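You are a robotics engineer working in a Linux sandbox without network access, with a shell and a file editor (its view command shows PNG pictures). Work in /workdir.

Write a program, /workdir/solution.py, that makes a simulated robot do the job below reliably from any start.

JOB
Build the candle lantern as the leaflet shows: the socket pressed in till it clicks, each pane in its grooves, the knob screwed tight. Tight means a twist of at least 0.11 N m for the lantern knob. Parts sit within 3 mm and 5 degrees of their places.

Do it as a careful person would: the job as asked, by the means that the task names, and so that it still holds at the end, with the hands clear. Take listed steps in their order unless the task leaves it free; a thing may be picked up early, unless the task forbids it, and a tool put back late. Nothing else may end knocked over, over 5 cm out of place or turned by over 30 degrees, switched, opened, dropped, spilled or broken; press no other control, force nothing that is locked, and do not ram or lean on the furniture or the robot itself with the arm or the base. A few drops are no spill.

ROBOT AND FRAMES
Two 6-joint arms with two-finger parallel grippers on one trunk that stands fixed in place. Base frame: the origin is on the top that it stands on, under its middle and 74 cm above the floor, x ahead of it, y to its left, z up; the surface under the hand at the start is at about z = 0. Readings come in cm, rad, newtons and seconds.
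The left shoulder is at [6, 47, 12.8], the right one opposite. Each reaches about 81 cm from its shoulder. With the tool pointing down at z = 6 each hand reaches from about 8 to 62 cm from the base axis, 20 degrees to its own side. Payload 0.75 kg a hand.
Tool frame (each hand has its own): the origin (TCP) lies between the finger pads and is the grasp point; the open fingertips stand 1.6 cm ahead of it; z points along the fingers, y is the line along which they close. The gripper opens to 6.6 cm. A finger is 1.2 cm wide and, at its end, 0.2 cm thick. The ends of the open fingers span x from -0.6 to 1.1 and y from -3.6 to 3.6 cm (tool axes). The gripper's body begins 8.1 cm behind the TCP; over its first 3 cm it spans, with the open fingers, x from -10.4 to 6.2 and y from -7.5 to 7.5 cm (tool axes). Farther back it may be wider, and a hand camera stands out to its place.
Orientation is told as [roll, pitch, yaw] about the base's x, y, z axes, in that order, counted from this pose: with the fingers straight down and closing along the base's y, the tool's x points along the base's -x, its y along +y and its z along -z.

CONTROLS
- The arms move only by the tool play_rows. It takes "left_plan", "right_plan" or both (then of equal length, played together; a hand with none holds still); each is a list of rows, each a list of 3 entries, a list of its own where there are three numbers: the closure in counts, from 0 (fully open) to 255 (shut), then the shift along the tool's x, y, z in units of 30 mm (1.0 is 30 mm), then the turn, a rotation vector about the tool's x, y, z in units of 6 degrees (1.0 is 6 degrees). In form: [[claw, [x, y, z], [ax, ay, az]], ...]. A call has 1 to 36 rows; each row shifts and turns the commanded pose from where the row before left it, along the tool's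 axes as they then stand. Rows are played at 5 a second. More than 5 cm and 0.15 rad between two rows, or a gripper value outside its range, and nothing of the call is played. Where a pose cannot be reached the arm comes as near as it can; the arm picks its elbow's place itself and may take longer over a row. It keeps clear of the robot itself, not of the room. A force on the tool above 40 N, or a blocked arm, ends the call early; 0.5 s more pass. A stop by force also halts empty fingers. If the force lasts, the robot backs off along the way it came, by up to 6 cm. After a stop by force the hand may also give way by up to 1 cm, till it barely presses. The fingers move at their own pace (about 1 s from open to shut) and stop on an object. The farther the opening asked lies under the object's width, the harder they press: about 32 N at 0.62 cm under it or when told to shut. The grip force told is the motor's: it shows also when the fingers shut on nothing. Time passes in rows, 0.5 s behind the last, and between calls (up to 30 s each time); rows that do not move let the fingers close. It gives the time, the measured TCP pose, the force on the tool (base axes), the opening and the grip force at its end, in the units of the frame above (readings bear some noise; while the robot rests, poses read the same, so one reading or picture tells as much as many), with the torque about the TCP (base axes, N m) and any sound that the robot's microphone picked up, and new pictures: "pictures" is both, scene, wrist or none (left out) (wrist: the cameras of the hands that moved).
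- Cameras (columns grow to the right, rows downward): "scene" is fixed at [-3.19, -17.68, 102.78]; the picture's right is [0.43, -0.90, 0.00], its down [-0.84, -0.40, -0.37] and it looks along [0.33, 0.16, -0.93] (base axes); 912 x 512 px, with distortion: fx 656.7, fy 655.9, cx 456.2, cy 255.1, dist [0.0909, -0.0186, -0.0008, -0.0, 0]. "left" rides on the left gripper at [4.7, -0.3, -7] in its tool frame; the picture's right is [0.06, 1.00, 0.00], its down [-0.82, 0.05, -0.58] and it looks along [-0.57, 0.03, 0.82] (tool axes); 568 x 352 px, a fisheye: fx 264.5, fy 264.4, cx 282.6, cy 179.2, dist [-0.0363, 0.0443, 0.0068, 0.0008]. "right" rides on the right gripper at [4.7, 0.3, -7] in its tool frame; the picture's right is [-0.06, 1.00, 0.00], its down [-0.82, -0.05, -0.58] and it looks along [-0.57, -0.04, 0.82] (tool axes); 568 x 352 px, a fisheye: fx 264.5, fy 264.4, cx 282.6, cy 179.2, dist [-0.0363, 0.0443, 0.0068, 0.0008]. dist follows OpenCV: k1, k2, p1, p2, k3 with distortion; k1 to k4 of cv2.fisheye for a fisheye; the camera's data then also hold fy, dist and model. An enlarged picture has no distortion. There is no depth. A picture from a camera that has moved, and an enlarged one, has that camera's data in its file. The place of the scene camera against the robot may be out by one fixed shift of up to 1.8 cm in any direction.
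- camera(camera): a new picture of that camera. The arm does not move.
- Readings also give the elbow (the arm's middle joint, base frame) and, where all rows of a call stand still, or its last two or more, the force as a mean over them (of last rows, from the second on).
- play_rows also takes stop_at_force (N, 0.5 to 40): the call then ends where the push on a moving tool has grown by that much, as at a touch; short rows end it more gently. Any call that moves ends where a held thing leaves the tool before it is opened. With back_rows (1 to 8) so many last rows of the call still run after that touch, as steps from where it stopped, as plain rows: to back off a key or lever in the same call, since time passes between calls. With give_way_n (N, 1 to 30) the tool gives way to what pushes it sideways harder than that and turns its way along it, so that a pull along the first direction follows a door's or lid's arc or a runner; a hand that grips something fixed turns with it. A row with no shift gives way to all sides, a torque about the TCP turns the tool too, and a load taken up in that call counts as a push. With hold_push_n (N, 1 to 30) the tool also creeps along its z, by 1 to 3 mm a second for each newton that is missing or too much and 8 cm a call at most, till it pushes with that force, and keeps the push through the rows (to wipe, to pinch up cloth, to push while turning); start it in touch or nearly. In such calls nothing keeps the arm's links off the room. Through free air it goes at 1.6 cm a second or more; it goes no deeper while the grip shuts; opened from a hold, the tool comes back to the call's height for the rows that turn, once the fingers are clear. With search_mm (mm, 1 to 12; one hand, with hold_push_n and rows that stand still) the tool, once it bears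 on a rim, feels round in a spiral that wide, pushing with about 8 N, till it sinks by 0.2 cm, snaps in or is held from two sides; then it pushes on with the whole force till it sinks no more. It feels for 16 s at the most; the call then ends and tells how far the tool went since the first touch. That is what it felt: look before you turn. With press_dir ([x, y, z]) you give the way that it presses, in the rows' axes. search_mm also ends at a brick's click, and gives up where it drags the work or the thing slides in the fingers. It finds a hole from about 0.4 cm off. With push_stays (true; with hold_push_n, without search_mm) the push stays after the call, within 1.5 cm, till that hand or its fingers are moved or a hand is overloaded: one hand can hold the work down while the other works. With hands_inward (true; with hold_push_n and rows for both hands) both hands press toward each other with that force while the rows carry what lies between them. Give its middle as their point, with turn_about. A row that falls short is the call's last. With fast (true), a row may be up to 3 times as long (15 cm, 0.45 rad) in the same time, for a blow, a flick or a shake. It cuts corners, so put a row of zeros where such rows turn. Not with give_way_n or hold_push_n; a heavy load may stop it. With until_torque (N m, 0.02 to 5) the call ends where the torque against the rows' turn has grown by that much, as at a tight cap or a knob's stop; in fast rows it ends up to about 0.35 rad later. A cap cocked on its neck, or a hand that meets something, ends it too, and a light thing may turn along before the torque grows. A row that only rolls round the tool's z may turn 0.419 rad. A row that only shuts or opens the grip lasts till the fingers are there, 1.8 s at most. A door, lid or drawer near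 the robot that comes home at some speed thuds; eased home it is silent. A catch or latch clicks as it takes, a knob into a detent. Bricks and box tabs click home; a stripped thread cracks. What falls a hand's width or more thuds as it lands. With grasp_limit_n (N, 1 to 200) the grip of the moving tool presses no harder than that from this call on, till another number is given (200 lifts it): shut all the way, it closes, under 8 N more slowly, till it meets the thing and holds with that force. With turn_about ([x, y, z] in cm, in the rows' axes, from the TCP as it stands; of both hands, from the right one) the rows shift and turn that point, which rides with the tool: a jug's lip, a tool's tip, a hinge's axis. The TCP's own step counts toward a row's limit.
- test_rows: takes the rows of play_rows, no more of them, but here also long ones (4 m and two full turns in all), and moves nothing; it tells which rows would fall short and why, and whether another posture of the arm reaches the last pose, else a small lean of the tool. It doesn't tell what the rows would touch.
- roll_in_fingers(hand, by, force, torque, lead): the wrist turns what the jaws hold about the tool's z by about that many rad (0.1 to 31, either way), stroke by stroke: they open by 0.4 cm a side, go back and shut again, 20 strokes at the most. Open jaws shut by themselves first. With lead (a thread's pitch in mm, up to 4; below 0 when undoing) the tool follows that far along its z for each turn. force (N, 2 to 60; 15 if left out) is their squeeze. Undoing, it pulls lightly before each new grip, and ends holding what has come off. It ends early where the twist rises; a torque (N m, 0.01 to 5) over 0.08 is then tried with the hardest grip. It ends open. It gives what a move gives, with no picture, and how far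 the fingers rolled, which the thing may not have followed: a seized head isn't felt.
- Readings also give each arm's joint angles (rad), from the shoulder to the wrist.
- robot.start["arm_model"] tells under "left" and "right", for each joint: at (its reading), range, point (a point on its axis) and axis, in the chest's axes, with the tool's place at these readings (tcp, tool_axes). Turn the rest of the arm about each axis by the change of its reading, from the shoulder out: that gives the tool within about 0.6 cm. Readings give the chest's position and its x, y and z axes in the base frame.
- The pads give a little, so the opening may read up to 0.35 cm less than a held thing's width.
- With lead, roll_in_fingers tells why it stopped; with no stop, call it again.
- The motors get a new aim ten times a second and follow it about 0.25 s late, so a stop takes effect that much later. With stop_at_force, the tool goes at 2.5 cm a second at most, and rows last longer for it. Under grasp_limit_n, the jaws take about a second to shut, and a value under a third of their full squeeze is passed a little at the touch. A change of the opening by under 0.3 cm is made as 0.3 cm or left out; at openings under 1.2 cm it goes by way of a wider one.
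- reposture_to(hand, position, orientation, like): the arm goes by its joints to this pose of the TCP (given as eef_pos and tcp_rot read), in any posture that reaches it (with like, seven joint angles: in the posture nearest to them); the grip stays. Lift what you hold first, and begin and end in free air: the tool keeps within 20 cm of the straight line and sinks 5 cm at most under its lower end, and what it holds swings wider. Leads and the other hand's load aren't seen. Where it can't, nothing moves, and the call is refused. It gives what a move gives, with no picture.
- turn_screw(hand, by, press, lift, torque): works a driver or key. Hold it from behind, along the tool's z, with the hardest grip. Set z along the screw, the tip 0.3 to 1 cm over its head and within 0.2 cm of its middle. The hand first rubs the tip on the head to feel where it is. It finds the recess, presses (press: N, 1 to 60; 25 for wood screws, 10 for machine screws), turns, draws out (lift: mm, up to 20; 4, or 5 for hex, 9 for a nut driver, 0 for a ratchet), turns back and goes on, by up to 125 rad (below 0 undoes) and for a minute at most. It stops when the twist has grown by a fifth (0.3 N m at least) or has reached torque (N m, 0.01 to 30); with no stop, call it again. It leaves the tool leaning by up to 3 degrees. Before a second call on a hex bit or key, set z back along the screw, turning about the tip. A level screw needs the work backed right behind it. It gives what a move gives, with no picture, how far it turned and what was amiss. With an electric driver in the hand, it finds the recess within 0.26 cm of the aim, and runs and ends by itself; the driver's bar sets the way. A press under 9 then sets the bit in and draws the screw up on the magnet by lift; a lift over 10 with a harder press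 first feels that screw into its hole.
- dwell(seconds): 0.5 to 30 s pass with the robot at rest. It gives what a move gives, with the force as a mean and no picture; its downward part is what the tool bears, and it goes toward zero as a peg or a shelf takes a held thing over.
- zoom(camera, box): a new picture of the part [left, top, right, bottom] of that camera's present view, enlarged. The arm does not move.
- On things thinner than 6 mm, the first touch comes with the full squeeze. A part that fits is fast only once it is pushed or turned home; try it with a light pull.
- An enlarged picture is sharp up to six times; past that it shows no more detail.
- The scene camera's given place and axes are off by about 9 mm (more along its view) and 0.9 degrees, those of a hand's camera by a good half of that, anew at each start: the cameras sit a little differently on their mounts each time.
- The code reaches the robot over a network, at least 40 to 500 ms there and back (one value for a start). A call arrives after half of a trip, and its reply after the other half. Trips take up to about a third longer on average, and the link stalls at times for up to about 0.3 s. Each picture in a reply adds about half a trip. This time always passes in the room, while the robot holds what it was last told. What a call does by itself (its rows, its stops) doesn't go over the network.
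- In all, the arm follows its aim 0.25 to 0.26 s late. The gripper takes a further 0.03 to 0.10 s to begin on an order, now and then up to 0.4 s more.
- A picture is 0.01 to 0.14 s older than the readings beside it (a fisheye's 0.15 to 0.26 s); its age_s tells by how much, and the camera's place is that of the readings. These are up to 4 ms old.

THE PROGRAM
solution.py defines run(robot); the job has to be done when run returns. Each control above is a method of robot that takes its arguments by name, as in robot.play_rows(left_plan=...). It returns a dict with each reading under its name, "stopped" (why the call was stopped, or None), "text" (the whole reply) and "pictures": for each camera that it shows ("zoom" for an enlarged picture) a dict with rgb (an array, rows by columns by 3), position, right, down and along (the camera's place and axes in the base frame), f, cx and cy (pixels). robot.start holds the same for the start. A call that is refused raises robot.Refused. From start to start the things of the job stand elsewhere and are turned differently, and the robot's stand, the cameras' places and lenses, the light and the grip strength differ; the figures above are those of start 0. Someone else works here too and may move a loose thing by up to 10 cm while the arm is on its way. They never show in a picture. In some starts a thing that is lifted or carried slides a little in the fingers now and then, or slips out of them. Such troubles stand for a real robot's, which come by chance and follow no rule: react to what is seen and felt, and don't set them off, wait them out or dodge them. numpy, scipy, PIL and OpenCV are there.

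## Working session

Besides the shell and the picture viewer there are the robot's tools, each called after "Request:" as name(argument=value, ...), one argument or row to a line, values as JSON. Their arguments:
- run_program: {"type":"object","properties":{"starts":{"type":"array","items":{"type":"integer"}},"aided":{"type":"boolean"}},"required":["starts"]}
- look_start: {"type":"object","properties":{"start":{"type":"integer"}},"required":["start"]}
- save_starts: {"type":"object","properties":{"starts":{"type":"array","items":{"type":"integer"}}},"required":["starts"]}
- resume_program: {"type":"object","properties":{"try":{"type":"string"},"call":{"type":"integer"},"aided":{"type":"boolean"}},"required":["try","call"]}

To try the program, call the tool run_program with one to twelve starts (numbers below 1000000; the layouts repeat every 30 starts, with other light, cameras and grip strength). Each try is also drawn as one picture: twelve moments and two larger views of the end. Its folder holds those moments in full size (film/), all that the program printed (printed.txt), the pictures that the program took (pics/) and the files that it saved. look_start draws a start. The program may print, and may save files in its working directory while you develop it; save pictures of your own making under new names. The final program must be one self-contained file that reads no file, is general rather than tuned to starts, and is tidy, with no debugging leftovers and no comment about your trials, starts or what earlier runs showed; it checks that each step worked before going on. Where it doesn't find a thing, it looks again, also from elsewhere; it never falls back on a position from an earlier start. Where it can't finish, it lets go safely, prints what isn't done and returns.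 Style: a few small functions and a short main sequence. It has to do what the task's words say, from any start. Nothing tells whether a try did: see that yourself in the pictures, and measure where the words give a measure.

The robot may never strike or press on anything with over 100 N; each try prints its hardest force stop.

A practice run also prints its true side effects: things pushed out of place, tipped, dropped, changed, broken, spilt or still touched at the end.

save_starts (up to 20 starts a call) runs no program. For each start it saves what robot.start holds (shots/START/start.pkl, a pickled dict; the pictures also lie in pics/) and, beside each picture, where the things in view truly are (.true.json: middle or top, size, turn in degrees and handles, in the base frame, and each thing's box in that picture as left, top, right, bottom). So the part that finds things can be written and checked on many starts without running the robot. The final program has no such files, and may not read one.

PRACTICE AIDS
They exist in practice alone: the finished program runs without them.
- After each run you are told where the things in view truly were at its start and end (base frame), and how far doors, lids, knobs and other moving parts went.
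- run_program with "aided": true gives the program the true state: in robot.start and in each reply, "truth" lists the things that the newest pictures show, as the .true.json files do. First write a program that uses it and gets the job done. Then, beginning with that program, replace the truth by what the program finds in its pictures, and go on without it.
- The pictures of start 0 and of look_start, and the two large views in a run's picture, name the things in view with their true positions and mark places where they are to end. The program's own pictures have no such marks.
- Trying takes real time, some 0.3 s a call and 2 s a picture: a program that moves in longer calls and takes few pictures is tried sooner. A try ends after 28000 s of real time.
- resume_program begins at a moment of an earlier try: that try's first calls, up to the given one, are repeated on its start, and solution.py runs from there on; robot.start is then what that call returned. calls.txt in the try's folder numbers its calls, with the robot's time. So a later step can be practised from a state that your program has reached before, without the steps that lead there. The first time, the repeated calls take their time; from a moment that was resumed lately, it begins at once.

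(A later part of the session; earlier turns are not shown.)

```bash
cd /workdir && ls && wc -l lantern.py && cat tmp/solution_dev.py && cat devrun.py && cat tmp/sum.py
```

```text
__pycache__
core.py
dev.py
devrun.py
lantern.py
pics
runs
shots
solution.py
start0
tmp
vis.py
1195 lantern.py
import sys; sys.path.insert(0, '/workdir')
from devrun import dev
def run(robot):
    dev(robot)
"""dev hooks: logs fits, landings; saves overlays"""
import lantern as m, numpy as np, cv2, os, pickle, sys, traceback
np.set_printoptions(precision=2,suppress=True,linewidth=200)
os.makedirs('ov',exist_ok=True); LOG=open('log.txt','w'); N=[0]; CALL=[0]; TIME=[0]
def log(*a): print('%3d %4.0f'%(CALL[0],TIME[0]),*a,file=LOG,flush=True)
class Rb:
    def __init__(s,r): s.r=r; s.start=r.start
    def __getattr__(s,k):
        f=getattr(s.r,k)
        if not callable(f): return f
        def g(**kw):
            r=f(**kw); CALL[0]+=1; TIME[0]=r.get('time',TIME[0])
            if 'out of reach' in r.get('text',''): log('SHORT',[l for l in r['text'].split('\n') if 'out of reach' in l])
            if r.get('stopped'): log('STOPPED',k,r['stopped'])
            if k not in('play_rows','zoom','camera') or any(x in kw for x in('hold_push_n','until_torque')): log('TEXT',k,r.get('left_eef_pos'),' | '.join(l for l in r['text'].split('\n') if not l.startswith(('left_','right_','chest','time'))))
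            else:
                for l in r['text'].split('\n'):
                    if any(w in l.lower() for w in('sound','click','thud','heard','crack')): log('SOUND',l)
            return r
        return g
_fit=m.fit; _best=m.best_fit
def record(fr,view,pieces,tone,T,spread,a,k,G,match,seen):
    who=fr.f_code.co_name
    N[0]+=1; d=m.offset(G,T); nm=fr.f_locals.get('name','')
    log('fit#%d'%N[0],who,nm,'p',G[:3,3],'d',d[:3],np.degrees(d[3:]),'match %.2f seen %.2f f %.0f'%(match,seen,view.picture['f']))
    im=(255*(view.picture['rgb']/255.)**.65).astype(np.uint8)
    for u in view.outline(m.place(G,pieces),view.mask(view.hidden+list(k.get('hidden',())),4))[1][::2]: cv2.circle(im,tuple((u*8).round().astype(int)),8,(255,0,0),-1,cv2.LINE_AA,3)
    cv2.putText(im,'%d %s %s'%(N[0],who,nm),(5,20),0,.7,(255,255,0),2); cv2.imwrite('ov/%03d.jpg'%N[0],im[...,::-1],[1,92])
    pickle.dump((who,nm,CALL[0],{x:y for x,y in view.picture.items() if x!='rgb'},cv2.imencode('.png',view.picture['rgb'])[1],view.camera,view.hidden,pieces,tone,T,spread,a,k,G),open('ov/%03d.pkl'%N[0],'wb'))
def fit(view,pieces,tone,T,spread,*a,**k):
    r=_fit(view,pieces,tone,T,spread,*a,**k); fr=sys._getframe(1)
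    if fr.f_code.co_name not in('sightings','weakest','best_fit','<listcomp>','<genexpr>'): record(fr,view,pieces,tone,T,spread,a,k,*r)
    return r
def best_fit(view,pieces,tone,guesses,spread,**k):
    r=_best(view,pieces,tone,guesses,spread,**k); k.pop('merit',0); record(sys._getframe(1),view,pieces,tone,guesses[0],spread,(),k,*r); return r
m.fit=fit; m.best_fit=best_fit
def wrapm(cls,name,after):
    f=getattr(cls,name)
    def g(*a,**k):
        c=CALL[0]; r=f(*a,**k); after(r,CALL[0]-c,*a,**k); return r
    setattr(cls,name,g)
wrapm(m.Arm,'land',lambda r,n,s,goal,*a,**k: log(' land',s.name,'n',n,'miss %.3f'%s.misplaced(goal),'dz %.2f'%(s.T[2,3]-goal[2,3])))
wrapm(m.Arm,'grip',lambda r,n,s,gap: gap==0 and log(' grip',s.name,s.gap,s.reply[s.name+'_finger_force'],s.T[:3,3]))
wrapm(m.Arm,'level',lambda r,n,s,T,*a,**k: log(' lean',s.name,np.degrees(s.lean)))
wrapm(m.Arm,'move',lambda r,n,s,goal,*a,**k: k.get('trust',1)==0 and log(' push',s.name,'miss',m.offset(s.T,goal)[:3],'F',s.reply[s.name+'_wrist_force']))
wrapm(m.Table,'recognise',lambda r,n,s,*a: log('where',{k:T[:2,3].round(1).tolist() for k,T in s.where.items()}))
def save(t,tag):
    rb=t.left.robot
    for a in t.arms: a.robot=None
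    pickle.dump(t,open('state_%s.pkl'%tag.replace(' ',''),'wb')); log('SAVED',tag,'call',CALL[0])
    for a in t.arms: a.robot=rb
def restore(robot,run,tag):
    import glob
    t=pickle.load(open(glob.glob('/workdir/runs/%s*/state_%s.pkl'%(run,tag.replace(' ','')))[0],'rb'))
    for a in t.arms: a.robot=robot
    t.__class__=m.Builder
    return t

def _chart(r,n,s,shots): pickle.dump([(v.picture,v.camera,v.hidden) for v in (a.view(p,q) for a,p,q in shots)],open('survey.pkl','wb'))
wrapm(m.Table,'chart',_chart)
_ins=m.Builder.insert
def insert(s,arm,name,home,entry):
    r=_ins(s,arm,name,home,entry); log('DEPTH' if r else 'MISSED','%.2f'%(arm.T[2,3]-home[2,3]),'off %.2f'%arm.misplaced(home)); return r
m.Builder.insert=insert
_inst=m.Builder.install
def install(s,name,*a):
    save(s,name); _inst(s,name,*a)
m.Builder.install=install
_rec=m.Porter.recover
def recover(s,arm,name):
    log('TROUBLE',name,repr(sys.exc_info()[1]),arm.name,arm.T[:3,3],arm.gap); save(s,'trouble%d'%CALL[0]); _rec(s,arm,name)
m.Porter.recover=recover
_pick=m.Porter.pick
def pick(s,name,arm,hold):
    log('PICK',name,arm.name,s.where[name][:3,3]); _pick(s,name,arm,hold)
m.Porter.pick=pick
def dev(robot,main=None):
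    import time; t0=time.time(); rb=Rb(robot); rb.Refused=robot.Refused
    try: (main or m.run)(rb)
    except Exception: log(traceback.format_exc()); print(traceback.format_exc()[-600:])
    log('END real %.0f cpu %.0f'%(time.time()-t0,time.process_time()))
_sink=m.Arm.sink
def sink(s,z):
    T=s.T; t0=np.array(s.reply[s.name+'_torque']); log(' free',s.push); _sink(s,z)
    log(' sink dz %.2f'%(s.T[2,3]-z),'F',s.reply[s.name+'_wrist_force'],'turn',1000*m.rotvec(m.inv(T)@s.T),'tq',(np.array(s.reply[s.name+'_torque'])-t0)@T[:3,:3])
m.Arm.sink=sink
wrapm(m.Builder,"lies_flat",lambda r,n,s,arm,name,*a: log('FLAT',name,r))
wrapm(m.Builder,'leans',lambda r,n,s,arm: log('LEANS',' '.join('%+.2f,%+.2f'%tuple(v) for v in r.values())))
_pinch=m.Builder.pinch
def pinch(s,arm,name,yaw):
    log('PINCH',name,yaw); _pinch(s,arm,name,yaw)
m.Builder.pinch=pinch
_mr=m.Table.measure_rack
def mr(s,rack,side=0):
    was=s.where[rack]; res=[]
    def f(*a,**k):
        r=_fit(*a,**k)
        if len(a[1])>1: res.append((r,a,k))
        return r
    m.fit=f
    try: _mr(s,rack,side)
    finally:
        m.fit=fit
        if res:
            log('RACK',rack,'was',was[:2,3],'now',s.where[rack][:2,3],'%.1f'%np.degrees(m.heading(s.where[rack])),' '.join('%.2f'%(r[0][1]*r[0][2]) for r in res))
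            r,a,k=max(res,key=lambda r:r[0][1]*r[0][2]); record(sys._getframe(0),a[0],a[1],a[2],a[3],a[4],a[5:],k,*r)
m.Table.measure_rack=mr

_sg=m.Builder.sight
def sight(s,arm,again=False):
    res=[]
    def f(*a,**k):
        r=_fit(*a,**k); res.append((r,a,k))
        if len(res)==2:
            q,a,k=max(res,key=lambda r:r[0][1]); record(FR,a[0],a[1],a[2],a[3],a[4],a[5:],k,*q); m.fit=fit
        return r
    FR=sys._getframe(0); m.fit=f
    try: return _sg(s,arm,again)
    finally: m.fit=fit
m.Builder.sight=sight
wrapm(m.Porter,'upturned',lambda r,n,s: log('UPTURNED',r))
_st=m.Builder.stroke
def stroke(s,arm,twists):
    n=len(twists); q=arm.q[5]; T=arm.T; r=_st(s,arm,twists)
    log('STROKE %.2f'%(q-arm.q[5]),r,'push',arm.push,'gap',arm.gap,'moved',(arm.T-T)[:3,3],' '.join('%d'%round(100*x) for x in twists[n:])); return r
m.Builder.stroke=stroke
import sys,glob,re
for d in sorted(glob.glob('/workdir/runs/%s*'%sys.argv[1])):
    o=[];nm=''
    for l in open(d+'/log.txt'):
        w=l.split()
        if len(w)<3: continue
        if w[2]=='PICK':
            nm=w[3]+(w[4] if w[4].isdigit() else ''); o.append('|'+nm[:4]+nm[4:][-1:]*nm[-1].isdigit()+('R' if ' right ' in l else ''))
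        elif w[2]=='DEPTH': o.append(w[3])
        elif w[2]=='MISSED': o.append('MISS@%s(%s,%s)'%(w[0],w[3],w[5]))
        elif w[2]=='TROUBLE': o.append('!!@%s '%w[0]+re.sub(r'\s+',' ',l[l.index("(")+1:].strip()))
        elif w[2]=='FLAT': o.append('flat' if w[-1]=='True' else 'NOTFLAT')
        elif w[2]=='LEANS': o.append('L%.2f'%max(abs(float(x)) for y in w[3:] for x in y.split(',')))
        elif w[2]=='PINCH': o.append('PINCH'+w[4])
        elif w[2]=='STROKE': o.append('s'+w[3][:3]+('T' if w[4]=='True' else ''))
        elif w[2]=='BREAK': o.append('B'+w[3])
        elif w[2]=='SOUND': o.append(w[-1])
        elif w[2]=='TEXT' and 'rolled' in l: o.append('r'+l.split('rolled: ')[1][:4]+('S' if 'stopped' in l else ''))
        elif w[2]=='STOPPED' and 'left the tool' not in l and 'torque asked' not in l: o.append('STOP@%s %s'%(w[0],' '.join(w[3:16])))
        elif w[2]=='END' or 'Traceback' in l: o.append(l.strip())
    print(d[14:],' '.join(o))
```

```bash
cd /workdir && sed -n 1,420p lantern.py
```

```text
"""Builds the candle lantern. Lengths are in cm; poses are 4x4 matrices in the base frame."""
from collections import namedtuple
from functools import cached_property, lru_cache

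import cv2
import numpy as np
from scipy.spatial.transform import Rotation

QUARTER = np.pi / 2
DOWN = np.diag([-1.0, 1.0, -1.0])


class Trouble(Exception):
    """A step did not work out."""


# ---------------------------------------------------------------- geometry

def frame(p=(0, 0, 0), R=np.eye(3)):
    T = np.eye(4)
    T[:3, :3], T[:3, 3] = R, p
    return T


def rot(v):
    return cv2.Rodrigues(np.array(v, float))[0]


def rotvec(T):
    return Rotation.from_matrix(T[:3, :3]).as_rotvec()


def spin(yaw, p=(0, 0, 0)):
    return frame(p, rot([0, 0, yaw]))


def tool(p, yaw=0.0, lean=0.0):
    return frame(p, rot([0, 0, yaw]) @ rot([0, lean, 0]) @ DOWN)


def inv(T):
    return frame(-T[:3, :3].T @ T[:3, 3], T[:3, :3].T)


def apply(T, P):
    return np.asarray(P, float) @ T[:3, :3].T + T[:3, 3]


def place(T, pieces):
    return [apply(T, piece) for piece in pieces]


def raised(T, dz):
    return frame((0, 0, dz)) @ T


def nudged(T, step):
    return frame(T[:3, 3] + step[:3], rot(step[3:]) @ T[:3, :3])


def offset(T, start):
    return np.r_[T[:3, 3] - start[:3, 3], rotvec(T @ inv(start))]


def heading(T):
    return np.arctan2(-T[0, 1], T[1, 1])


def upright(T):
    return spin(heading(T), T[:3, 3])


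def norm(v):
    return np.linalg.norm(v, axis=-1)


def wrap(angle):
    return (angle + np.pi) % (2 * np.pi) - np.pi


# ---------------------------------------------------------------- the kit

def block(hx, hy, z0, z1, x=0.0, y=0.0):
    return np.array([[x + a * hx, y + b * hy, z] for a in (-1, 1) for b in (-1, 1) for z in (z0, z1)])


def turned(*profile):
    a = np.arange(48) * np.pi / 24
    return np.vstack([np.c_[r * np.cos(a), r * np.sin(a), np.full(48, z)] for r, z in profile])


def fingers(gap, up=0.0):
    """Both fingers in the tool frame, from that far above their tips."""
    one = np.array([[x, gap / 2 + y, 1.6 - s] for s in (up, 6.8)
                    for x in (-0.24 - 0.338 * s, 0.74 + 0.22 * s) for y in (0.089 * s, 0.22 + 0.393 * s)])
    return [one, one * [1, -1, 1]]


# A tone weighs log(red, green, blue) so that the part is brighter than what lies behind it.
BLUE, BRASS, RED, AMBER, PALE, DARK = (-1, 0, 1), (0, 1, -1), (2, -2, 0), (3, -2, -1), (-1.5, 0, 1.5), (0, -1, 0)
# A colour is a range of log(red / green), log(blue / green) and log(green), less those of the table.
LIGHT_BLUE = (-0.6, 0.3, -0.9), (-0.27, 0.7, 0.9)
WOOD = (-0.09, -0.14, -0.9), (0.09, 0.14, 0.6)
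HOLE = (-9, -9, -9), (9, 9, -0.85)
ROW = (np.arange(4) - 1.5) * 4.6

# pieces: convex hulls or four-cornered faces, from the middle of the foot; sides: turns that look alike; grasp: where the TCP goes
Part = namedtuple("Part", "pieces tone colour sides grasp width", defaults=(1, None, 0))
PARTS = {
    "base": Part([block(5.6, 5.6, 0, 2.2)], BLUE, LIGHT_BLUE, 4, (0.25, 3.83, 3.0), 3.55),
    "socket": Part([turned((2.1, 0), (2.1, 2.6))], BRASS, ((-0.1, -2, -2), (0.5, -0.42, 1)), 24, (0.25, 0, 3.05), 4.2),
    "candle": Part([turned((1.8, 0), (1.8, 5))], PALE, ((-0.27, 0.1, -0.2), (-0.07, 0.36, 1)), 24, (0.25, 0, 4.7), 3.6),
    "post": Part([block(0.8, 0.8, 0, 10)], BLUE, LIGHT_BLUE, 1, (0.25, 0, 9.7), 1.6),
    "pane": Part([block(3.55, 0.15, 0, 7.8), block(3.55, 0.15, 0, 7.8)[1::2]], AMBER, None, 2, (-0.25, 0, 7.6), 0.3),
    "crown": Part([block(5.6, 1.465, 0, 1.8, y=s) for s in (-4.135, 4.135)]
                  + [block(1.465, 5.6, 0, 1.8, x=s) for s in (-4.135, 4.135)], BLUE, LIGHT_BLUE, 4, (0.25, 4.135, 2.0), 2.93),
    "roof": Part([np.vstack([block(5.2, 5.2, 0.6, 0.8), block(1.6, 1.6, 2.5, 2.6)]), turned((1.6, 2.6), (1.6, 4.45))],
                 DARK, ((-0.33, 0.15, -2), (-0.1, 0.45, -0.45)), 4, (0.25, 0, 4.6), 3.2),
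    "cowl": Part([turned((2.5, 0), (2.5, 0.1), (0.8, 0.9)), turned((0.8, 0.9), (0.8, 1.6))],
                 RED, ((0.13, -0.6, -1.6), (0.6, 0.05, 0.8)), 24, (0.25, 0, 2.45), 1.6),
    "knob": Part([turned((0.8, 0), (0.8, 0.7)), turned((1.27, 0.7), (1.27, 1.8), (0.75, 2.3))],
                 BRASS, ((0, -1.3, -1), (0.24, -0.2, 1)), 24, (0, 0, 2.3), 2.6),
    "posts": Part([block(0.8, 0.8, 2, 10.5, y=y) for y in ROW], BLUE, LIGHT_BLUE),
    "panes": Part([block(3.55, 0.15, 2, 8.3, y=y) for y in ROW], RED, ((0.12, -1, -1), (0.6, -0.1, 0.4))),
}
POSTS, PANES = ([f"{kind} {k + 1}" for k in range(4)] for kind in ("post", "pane"))
RACKED, UPTURNED = POSTS + PANES, "upturned cowl"
PARTS.update({name: PARTS[name[:4]] for name in RACKED})
PARTS[UPTURNED] = PARTS["cowl"]._replace(pieces=place(frame((0, 0, 1.6), DOWN), PARTS["cowl"].pieces), width=5.0)
LOOSE = ("base", "socket", "candle", "crown", "roof", "cowl", "knob")
RACKS = {"posts": block(1.6, 9.2, 0, 2), "panes": block(4.8, 9.2, 0, 2)}

# The leaflet's steps: the part, its seat from the foot of the base, and how far above that it first meets the lantern.
STEPS = ([("socket", frame((0, 0, 1.1)), 1.1), ("candle", frame((0, 0, 1.25)), 2.45)]
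         + [(name, spin(k * QUARTER) @ frame((4, -4, 1.0)), 1.2) for k, name in enumerate(POSTS)]
         + [(name, spin(k * QUARTER) @ frame((0, -4, 2.2)), 8.8) for k, name in enumerate(PANES)]
         + [("crown", frame((0, 0, 10.2)), 0.8), ("roof", frame((0, 0, 11.35)), 0.6),
            ("cowl", frame((0, 0, 16.0)), 2.1), ("knob", frame((0, 0, 18.0)), 0.15)])

# How far beside its seat a part is held for a look at it and at the lantern.
ASIDE = {"candle": 9, "crown": 9, "roof": 9, "cowl": 11}
# The twist in N m to which the knob is turned: the 0.11 that are asked for, and a margin for the readings.
TIGHT = 0.15


# ---------------------------------------------------------------- seeing

def sample(image, u, outside=0.0):
    grid = np.ascontiguousarray(u, np.float32).reshape(len(u), -1, 2)
    values = cv2.remap(image, grid, None, cv2.INTER_LINEAR, borderValue=[outside] * 4)
    return values.reshape(u.shape[:-1] + image.shape[2:])


def within(colours, colour):
    return np.all((colours > colour[0]) & (colours < colour[1]), axis=-1)


class View:
    """A picture, the pose of its camera and the pieces that hide a part of it."""

    def __init__(self, picture, camera, hidden=()):
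        self.picture, self.camera, self.hidden = picture, camera, list(hidden)
        self.log = np.log(picture["rgb"].astype(np.float32) + 6)

    def pixels(self, P):
        x, y, z = apply(inv(self.camera), P).T
        lens = self.picture
        if lens.get("model") == "fisheye":
            r = np.hypot(x, y) + 1e-9
            angle = np.minimum(np.arctan2(r, z), 1.5)
            scale = angle * np.polyval(np.r_[lens["dist"][::-1], 1], angle ** 2) / r
        else:
            scale = 1 / np.maximum(z, 0.5)
        return np.c_[lens["f"] * x * scale + lens["cx"], lens.get("fy", lens["f"]) * y * scale + lens["cy"]]

    def contour(self, piece):
        """Points along the silhouette of a convex piece, with their pixels and outward normals."""
        hull = cv2.convexHull(self.pixels(piece).astype(np.float32), returnPoints=False).ravel()
        ring = piece[np.r_[hull, hull[0]]]
        along = np.r_[0, np.cumsum(np.minimum(norm(np.diff(self.pixels(ring), axis=0)), 600))]
        s = np.linspace(0, along[-1], max(24, int(along[-1] / 4)), endpoint=False) + 0.5
        P, ahead = (np.column_stack([np.interp(s + d, along, c) for c in ring.T]) for d in (0, 0.01))
        u = self.pixels(P)
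        tangent = self.pixels(ahead) - u
        return P, u, np.c_[tangent[:, 1], -tangent[:, 0]] / (norm(tangent)[:, None] + 1e-12)

    def mask(self, pieces, grow=0):
        mask = np.zeros(self.log.shape[:2], np.uint8)
        for piece in pieces:
            cv2.fillPoly(mask, [np.round(self.contour(piece)[1] * 8).astype(np.int32)], 1, shift=3)
        return cv2.dilate(mask, np.ones((2 * grow + 1,) * 2, np.uint8))

    def outline(self, pieces, blocked):
        """The silhouette of several pieces together with the rims of their faces, and the share of it that is in sight."""
        contours = [self.contour(piece) for piece in pieces]
        P, u, n = (np.vstack(c) for c in zip(*contours))
        face = np.repeat([len(piece) == 4 for piece in pieces], [len(contour[0]) for contour in contours])
        outer = face | (sample(self.mask(pieces), u + 2.5 * n) == 0)
        keep = outer & (sample(blocked, u, 1) == 0)
        return P[keep], u[keep], n[keep], keep.sum() / max(outer.sum(), 1)

    @cached_property
    def chroma(self):
        return cv2.GaussianBlur(self.log @ np.float32([[1, 0, 0], [-1, -1, 1], [0, 1, 0]]), (0, 0), 0.7)

    @cached_property
    def wood(self):
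        bare = within(self.chroma, ((0.2, -0.57, 3.8), (0.4, -0.31, 6)))
        return np.median(self.chroma[bare], axis=0) if bare.any() else np.float32([0.3, -0.44, 4.8])

    @lru_cache(maxsize=2)
    def shade(self, tone):
        """The picture in one tone. For the see-through panes, the grain of dark patches is subdued."""
        shade = (np.log(self.picture["rgb"] + np.float32(40)) if tone == AMBER else self.log) @ np.float32(tone)
        return cv2.GaussianBlur(np.minimum(shade, 0.45 - self.wood[1]) if tone == BRASS else shade, (0, 0), 1.0)

    def shows(self, colour):
        return within(self.chroma - self.wood, colour)

    def on_plane(self, image, grid):
        u = self.pixels(grid.reshape(-1, 3)).reshape(*grid.shape[:2], 2)
        return sample(np.uint8(image) & (1 - self.mask(self.hidden, 2)), u)


def search(view, shade, blocked, pieces, T, reach, turns):
    """The shift over the table and the turn at which an outline meets the most edges."""
    step = np.clip(norm(np.diff(view.pixels(T[:3, 3] + np.eye(3)[:2] * reach / 17), axis=0))[0], 1, 20)
    slope = np.dstack(np.gradient(cv2.GaussianBlur(shade, (0, 0), step / 1.5))[::-1]) * (1 - blocked[..., None]) * (1 + step)
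    shifts = np.mgrid[-reach:reach:25j, -reach:reach:25j, 0:1].reshape(3, -1).T
    most, best = 0, T
    for G in (T @ spin(turn) for turn in turns):
        P, _, n, _ = view.outline(place(G, pieces), blocked * 0)
        if len(P) >= 10:
            few = slice(None, None, len(P) // 80 + 1)
            u = view.pixels((P[few, None] + shifts).reshape(-1, 3)).reshape(-1, len(shifts), 2)
            votes = np.clip(-(sample(slope, u) * n[few, None]).sum(2), -0.1, 0.2).mean(0)
            if votes.max() > most:
                most, best = votes.max(), frame(shifts[votes.argmax()]) @ G
    return best


def edges(shade, u, n, span):
    """The steepest fall of the shade along each normal, and whether it is a clear one."""
    s = np.arange(-span - 2, span + 3)
    profile = sample(shade, u[:, None] + s[:, None] * n[:, None])
    fall = (profile[:, :-2] - profile[:, 2:]) / 2
    i, k = (fall * np.exp(-(s[1:-1] / span) ** 2 / 2))[:, 1:-1].argmax(1) + 1, np.arange(len(u))
    a, b, c = fall[k, i - 1], fall[k, i], fall[k, i + 1]
    distance = s[i + 1] + np.clip((a - c) / np.minimum(a - 2 * b + c, -1e-6) / 2, -1, 1)
    return u + distance[:, None] * n, (b > 0.03) & (b >= a) & (b >= c)


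def fit(view, pieces, tone, T, spread, reach=0, turns=(0,), hidden=()):
    """Lays the outline of a model on the picture. Gives its pose and the shares of it that match and are in sight."""
    shade, blocked = view.shade(tone), view.mask(view.hidden + list(hidden), 4)
    blocked[:3] = blocked[-3:] = blocked[:, :3] = blocked[:, -3:] = 1
    if reach:
        T = search(view, shade, blocked, pieces, T, reach, turns)
    start, prior = T, 1 / np.array(spread) ** 2
    for span in (14, 8, 5, 3, 3):
        P, u, n, seen = view.outline(place(T, pieces), blocked)
        if len(P) < 10:
            return T, 0.0, 0.0
        edge, clear = edges(shade, u, n, span)
        P, alike = apply(inv(T), P), n @ n.T > 0.75
        weight, even = 1, 60 / np.maximum(alike.sum(1), 8)
        if len(pieces[-1]) == 4:  # a thin plate is placed by its short ends
            weight = even = 60 / np.maximum((alike & (abs(n @ u.T - (n * u).sum(1)[:, None]) < 20)).sum(1), 4)

        def miss(T):
            return ((view.pixels(apply(T, P)) - edge) * n).sum(1)
        for _ in range(4):
            r = miss(T)
            J = np.array([(miss(nudged(T, e * 1e-4)) - r) / 1e-4 for e in np.eye(6)]).T
            w = clear * weight / (1 + (4 * r / span) ** 2) / (span / 3) ** 2
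            T = nudged(T, -np.linalg.solve(J.T @ (J * w[:, None]) + np.diag(prior), J.T @ (w * r) + prior * offset(T, start)))
    slack = max(1.2, 0.035 * view.picture["f"] / norm(apply(T, P.mean(0)) - view.camera[:3, 3]))
    return T, np.average(clear & (abs(miss(T)) < slack), weights=even), seen


def best_fit(view, pieces, tone, guesses, spread, merit=lambda T: 0, **options):
    """The fit that matches best, of those from several guesses. The first guess is favoured."""
    fits = [fit(view, pieces, tone, T, spread, **options) for T in guesses]
    return max(fits, key=lambda f: f[1] + merit(f[0]) - min(norm(offset(f[0], guesses[0]) * [0.15, 0.15, 0.25, 1, 1, 1]), 0.15))


def weakest(view, part, T):
    """How well the piece of a part matches that matches worst."""
    return min(np.prod(fit(view, [piece], part.tone, T, [0.3, 0.3, 0.3, 0.05, 0.01, 0.02], 0.6)[1:]) for piece in part.pieces)


def ending(view, pane):
    """How sharply the streak of a pane that is seen edge-on ends where its outline does."""
    u, patch, total = view.contour(pane)[1], np.mgrid[-2:3, 1:9].reshape(2, -1).T, 0
    for way in (1, -1):
        end = u[way * u[:, 1] > max(way * u[:, 1]) - 2].mean(0) + np.array([[0, 0], [-15, 0], [15, 0]])[:, None]
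        fall = sample(view.shade(AMBER), end - way * patch) - sample(view.shade(AMBER), end + way * patch)
        total += min(fall.mean(1) @ [2, -1, -1], 0.4)
    return total


def likeness(view, name, T):
    """How well the colours inside, around and at the middle of an outline suit the part."""
    part, free = PARTS[name], view.mask(view.hidden, 3) == 0
    pieces, own, wood = place(T, part.pieces), view.shows(part.colour), view.shows(WOOD)

    def share(of, region):
        return of[region & free].mean() if (region & free).any() else 0.5
    score = share(own, view.mask(pieces) > 0) * share(wood, view.mask(pieces, 7) > view.mask(pieces, 3))
    if name in ("base", "crown"):
        score *= share(wood if name == "crown" else ~wood, view.mask(place(T, [block(1, 1, 1, 1.1)])) > 0)
    if name == "knob":
        score *= np.exp(-25 * share(view.shows(HOLE), view.mask(place(T, [turned((0.7, 1), (0.7, 2))])) > 0))
    return score


def sightings(view, name):
    """Scores and poses of the patches in a view that could be the part."""
    part, corners = PARTS[name], np.vstack(PARTS[name].pieces)
    grid = np.mgrid[-36:36:0.25, -36:36:0.25, 0:1][..., 0].transpose(1, 2, 0) + np.r_[view.camera[:2, 3], corners[:, 2].mean()]
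    shown, size = np.float32(view.on_plane(view.shows(part.colour), grid)), np.int32(4 * np.ptp(corners, axis=0)[1::-1])
    fill = cv2.GaussianBlur(3 * cv2.blur(shown, size) - 3 * cv2.blur(shown, size + 12), (0, 0), 1.5)
    peaks = (fill > 0.2) & (fill == cv2.dilate(fill, np.ones((13, 13))))
    found = []
    for middle in grid[peaks][np.argsort(-fill[peaks])[:5]]:
        T, match, seen = fit(view, part.pieces, part.tone, frame(middle * [1, 1, 0]),
                             [2, 2, 0.7, 0.04, 0.04, 0.1], 3, np.arange(12 if part.sides == 4 else 1) * QUARTER / 12)
        if seen > 0.5:
            found.append((match * seen ** 0.5 * likeness(view, name, T) * np.exp(-(T[2, 3] / 2.5) ** 2), T))
    return found


# ---------------------------------------------------------------- an arm

JOINTS = [0, 1, 3, 4, 5, 6]
WRIST = (0, 0, -20)
FRICTION = np.array([1.5, 12, 8, 3, 4, 3.5]) / 1000


class Arm:
    """Moves one arm along joint paths, making up for its friction and for the lean of its wrist."""

    def __init__(self, robot, name, obstacles):
        self.robot, self.name, self.side, self.obstacles = robot, name, 1 if name == "left" else -1, obstacles
        model, chest = robot.start["arm_model"][name], np.array(robot.start["chest position"])
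        self.axes = np.array(model["axis"])[JOINTS]
        self.axes /= norm(self.axes)[:, None]
        self.points = np.array(model["point"])[JOINTS] + chest
        self.q0, self.limits = np.array(model["at"])[JOINTS], np.array(model["range"])[JOINTS]
        self.T0 = frame(model["tcp"] + chest, Rotation.from_matrix(np.array(model["tool_axes"]).T).as_matrix())
        self.shoulder, self.lens = self.points[1], robot.start["pictures"][name]
        self.claw, self.way, self.load, self.heard = 0, np.zeros(6), [], ""
        self.lean, self.baseline, self.mark = np.zeros(3), 10.0, None
        self.read(robot.start)
        self.aim = self.q
        axes = Rotation.from_matrix(np.c_[self.lens["right"], self.lens["down"], self.lens["along"]]).as_matrix()
        self.eye = inv(self.T) @ frame(self.lens["position"], axes)

    def read(self, reply):
        self.reply, self.gap, self.push = reply, reply[self.name + "_finger_gap"], reply[self.name + "_wrist_force"][2]
        self.heard += str(reply.get("heard", ""))
        told = frame(reply[self.name + "_eef_pos"], Rotation.from_euler("xyz", reply[self.name + "_tcp_rot"]).as_matrix() @ DOWN)
        self.q = np.array(reply[self.name + "_joint angles"])[JOINTS]
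        T, J = self.chain(self.q)
        self.q = self.q + np.linalg.solve(J.T @ J + 1e-3 * np.eye(6), J.T @ offset(told, T))

    def chain(self, q):
        T, axes, points = np.eye(4), [], []
        for axis, point, angle in zip(self.axes, self.points, q - self.q0):
            axes.append(T[:3, :3] @ axis)
            points.append(apply(T, point))
            T = T @ frame(point - rot(axis * angle) @ point, rot(axis * angle))
        T = T @ self.T0
        return T, np.c_[np.cross(axes, T[:3, 3] - np.array(points)), axes].T

    def pose(self, q):
        T, J = self.chain(q)
        return nudged(T, np.r_[0, 0, 0, J[3:, 3:] @ self.lean])

    @property
    def T(self):
        return self.pose(self.q)

    def ik(self, goal, q):
        for _ in range(25):
            T, J = self.chain(q)
            error = offset(goal, nudged(T, np.r_[0, 0, 0, J[3:, 3:] @ self.lean]))
            if norm(error[:3]) < 0.003 and norm(error[3:]) < 1e-4:
                return q if np.all((q > self.limits[:, 0] + 0.05) & (q < self.limits[:, 1] - 0.05)) else None
            step = np.linalg.lstsq(J, error, rcond=None)[0]
            q = q + step / max(1, abs(step).max() / 0.4)
        return None

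    def bearing(self, T):
        return np.arctan2(*(T[:2, 3] - self.shoulder[:2])[::-1])

    def level(self, T, again=False):
        """Learns the lean of the wrist from the seen pose of a level thing, and gives that pose anew.
        If the thing is seen again, the shift that it seems to have made tells the twist of the wrist."""
        seen, axes = inv(self.T) @ T, self.chain(self.q)[1][3:, 3:]
        for _ in range(3):
            error, tilts = np.cross((self.T @ seen)[:3, 2], [0, 0, 1])[:2], axes[:2, :2]
            self.lean[:2] += np.linalg.solve(tilts.T @ tilts + 0.01 * np.eye(2), tilts.T @ error)
        if again:
            way, shift = np.array([self.T, self.T @ seen])[:, :2, 3] - self.mark
            self.baseline = 0.8 * self.baseline + way @ way
            if norm(shift) < 0.15 * norm(way):
                self.lean[2] += (way[0] * shift[1] - way[1] * shift[0]) / self.baseline * axes[2, 2]
        self.mark = np.array([self.T, self.T @ seen])[:, :2, 3]
        return upright(self.T @ seen)

    def play(self, commands):
        """Plays a list of joint commands as rows. Tells whether they ran to their end."""
        rows = []
        for a, b in zip([self.aim] + commands, commands):
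            step = offset(self.chain(b)[0], self.chain(a)[0])
            poses = [self.chain(q)[0] for q in np.linspace(a, b, 2 + int(max(norm(step[:3]) / 4.5, norm(step[3:]) / 0.14)))]
            steps = [inv(before) @ after for before, after in zip(poses, poses[1:])]
            rows += [[self.claw, list(s[:3, 3] / 3), list(rotvec(s) / np.radians(6))] for s in steps]
        self.aim = commands[-1]
```

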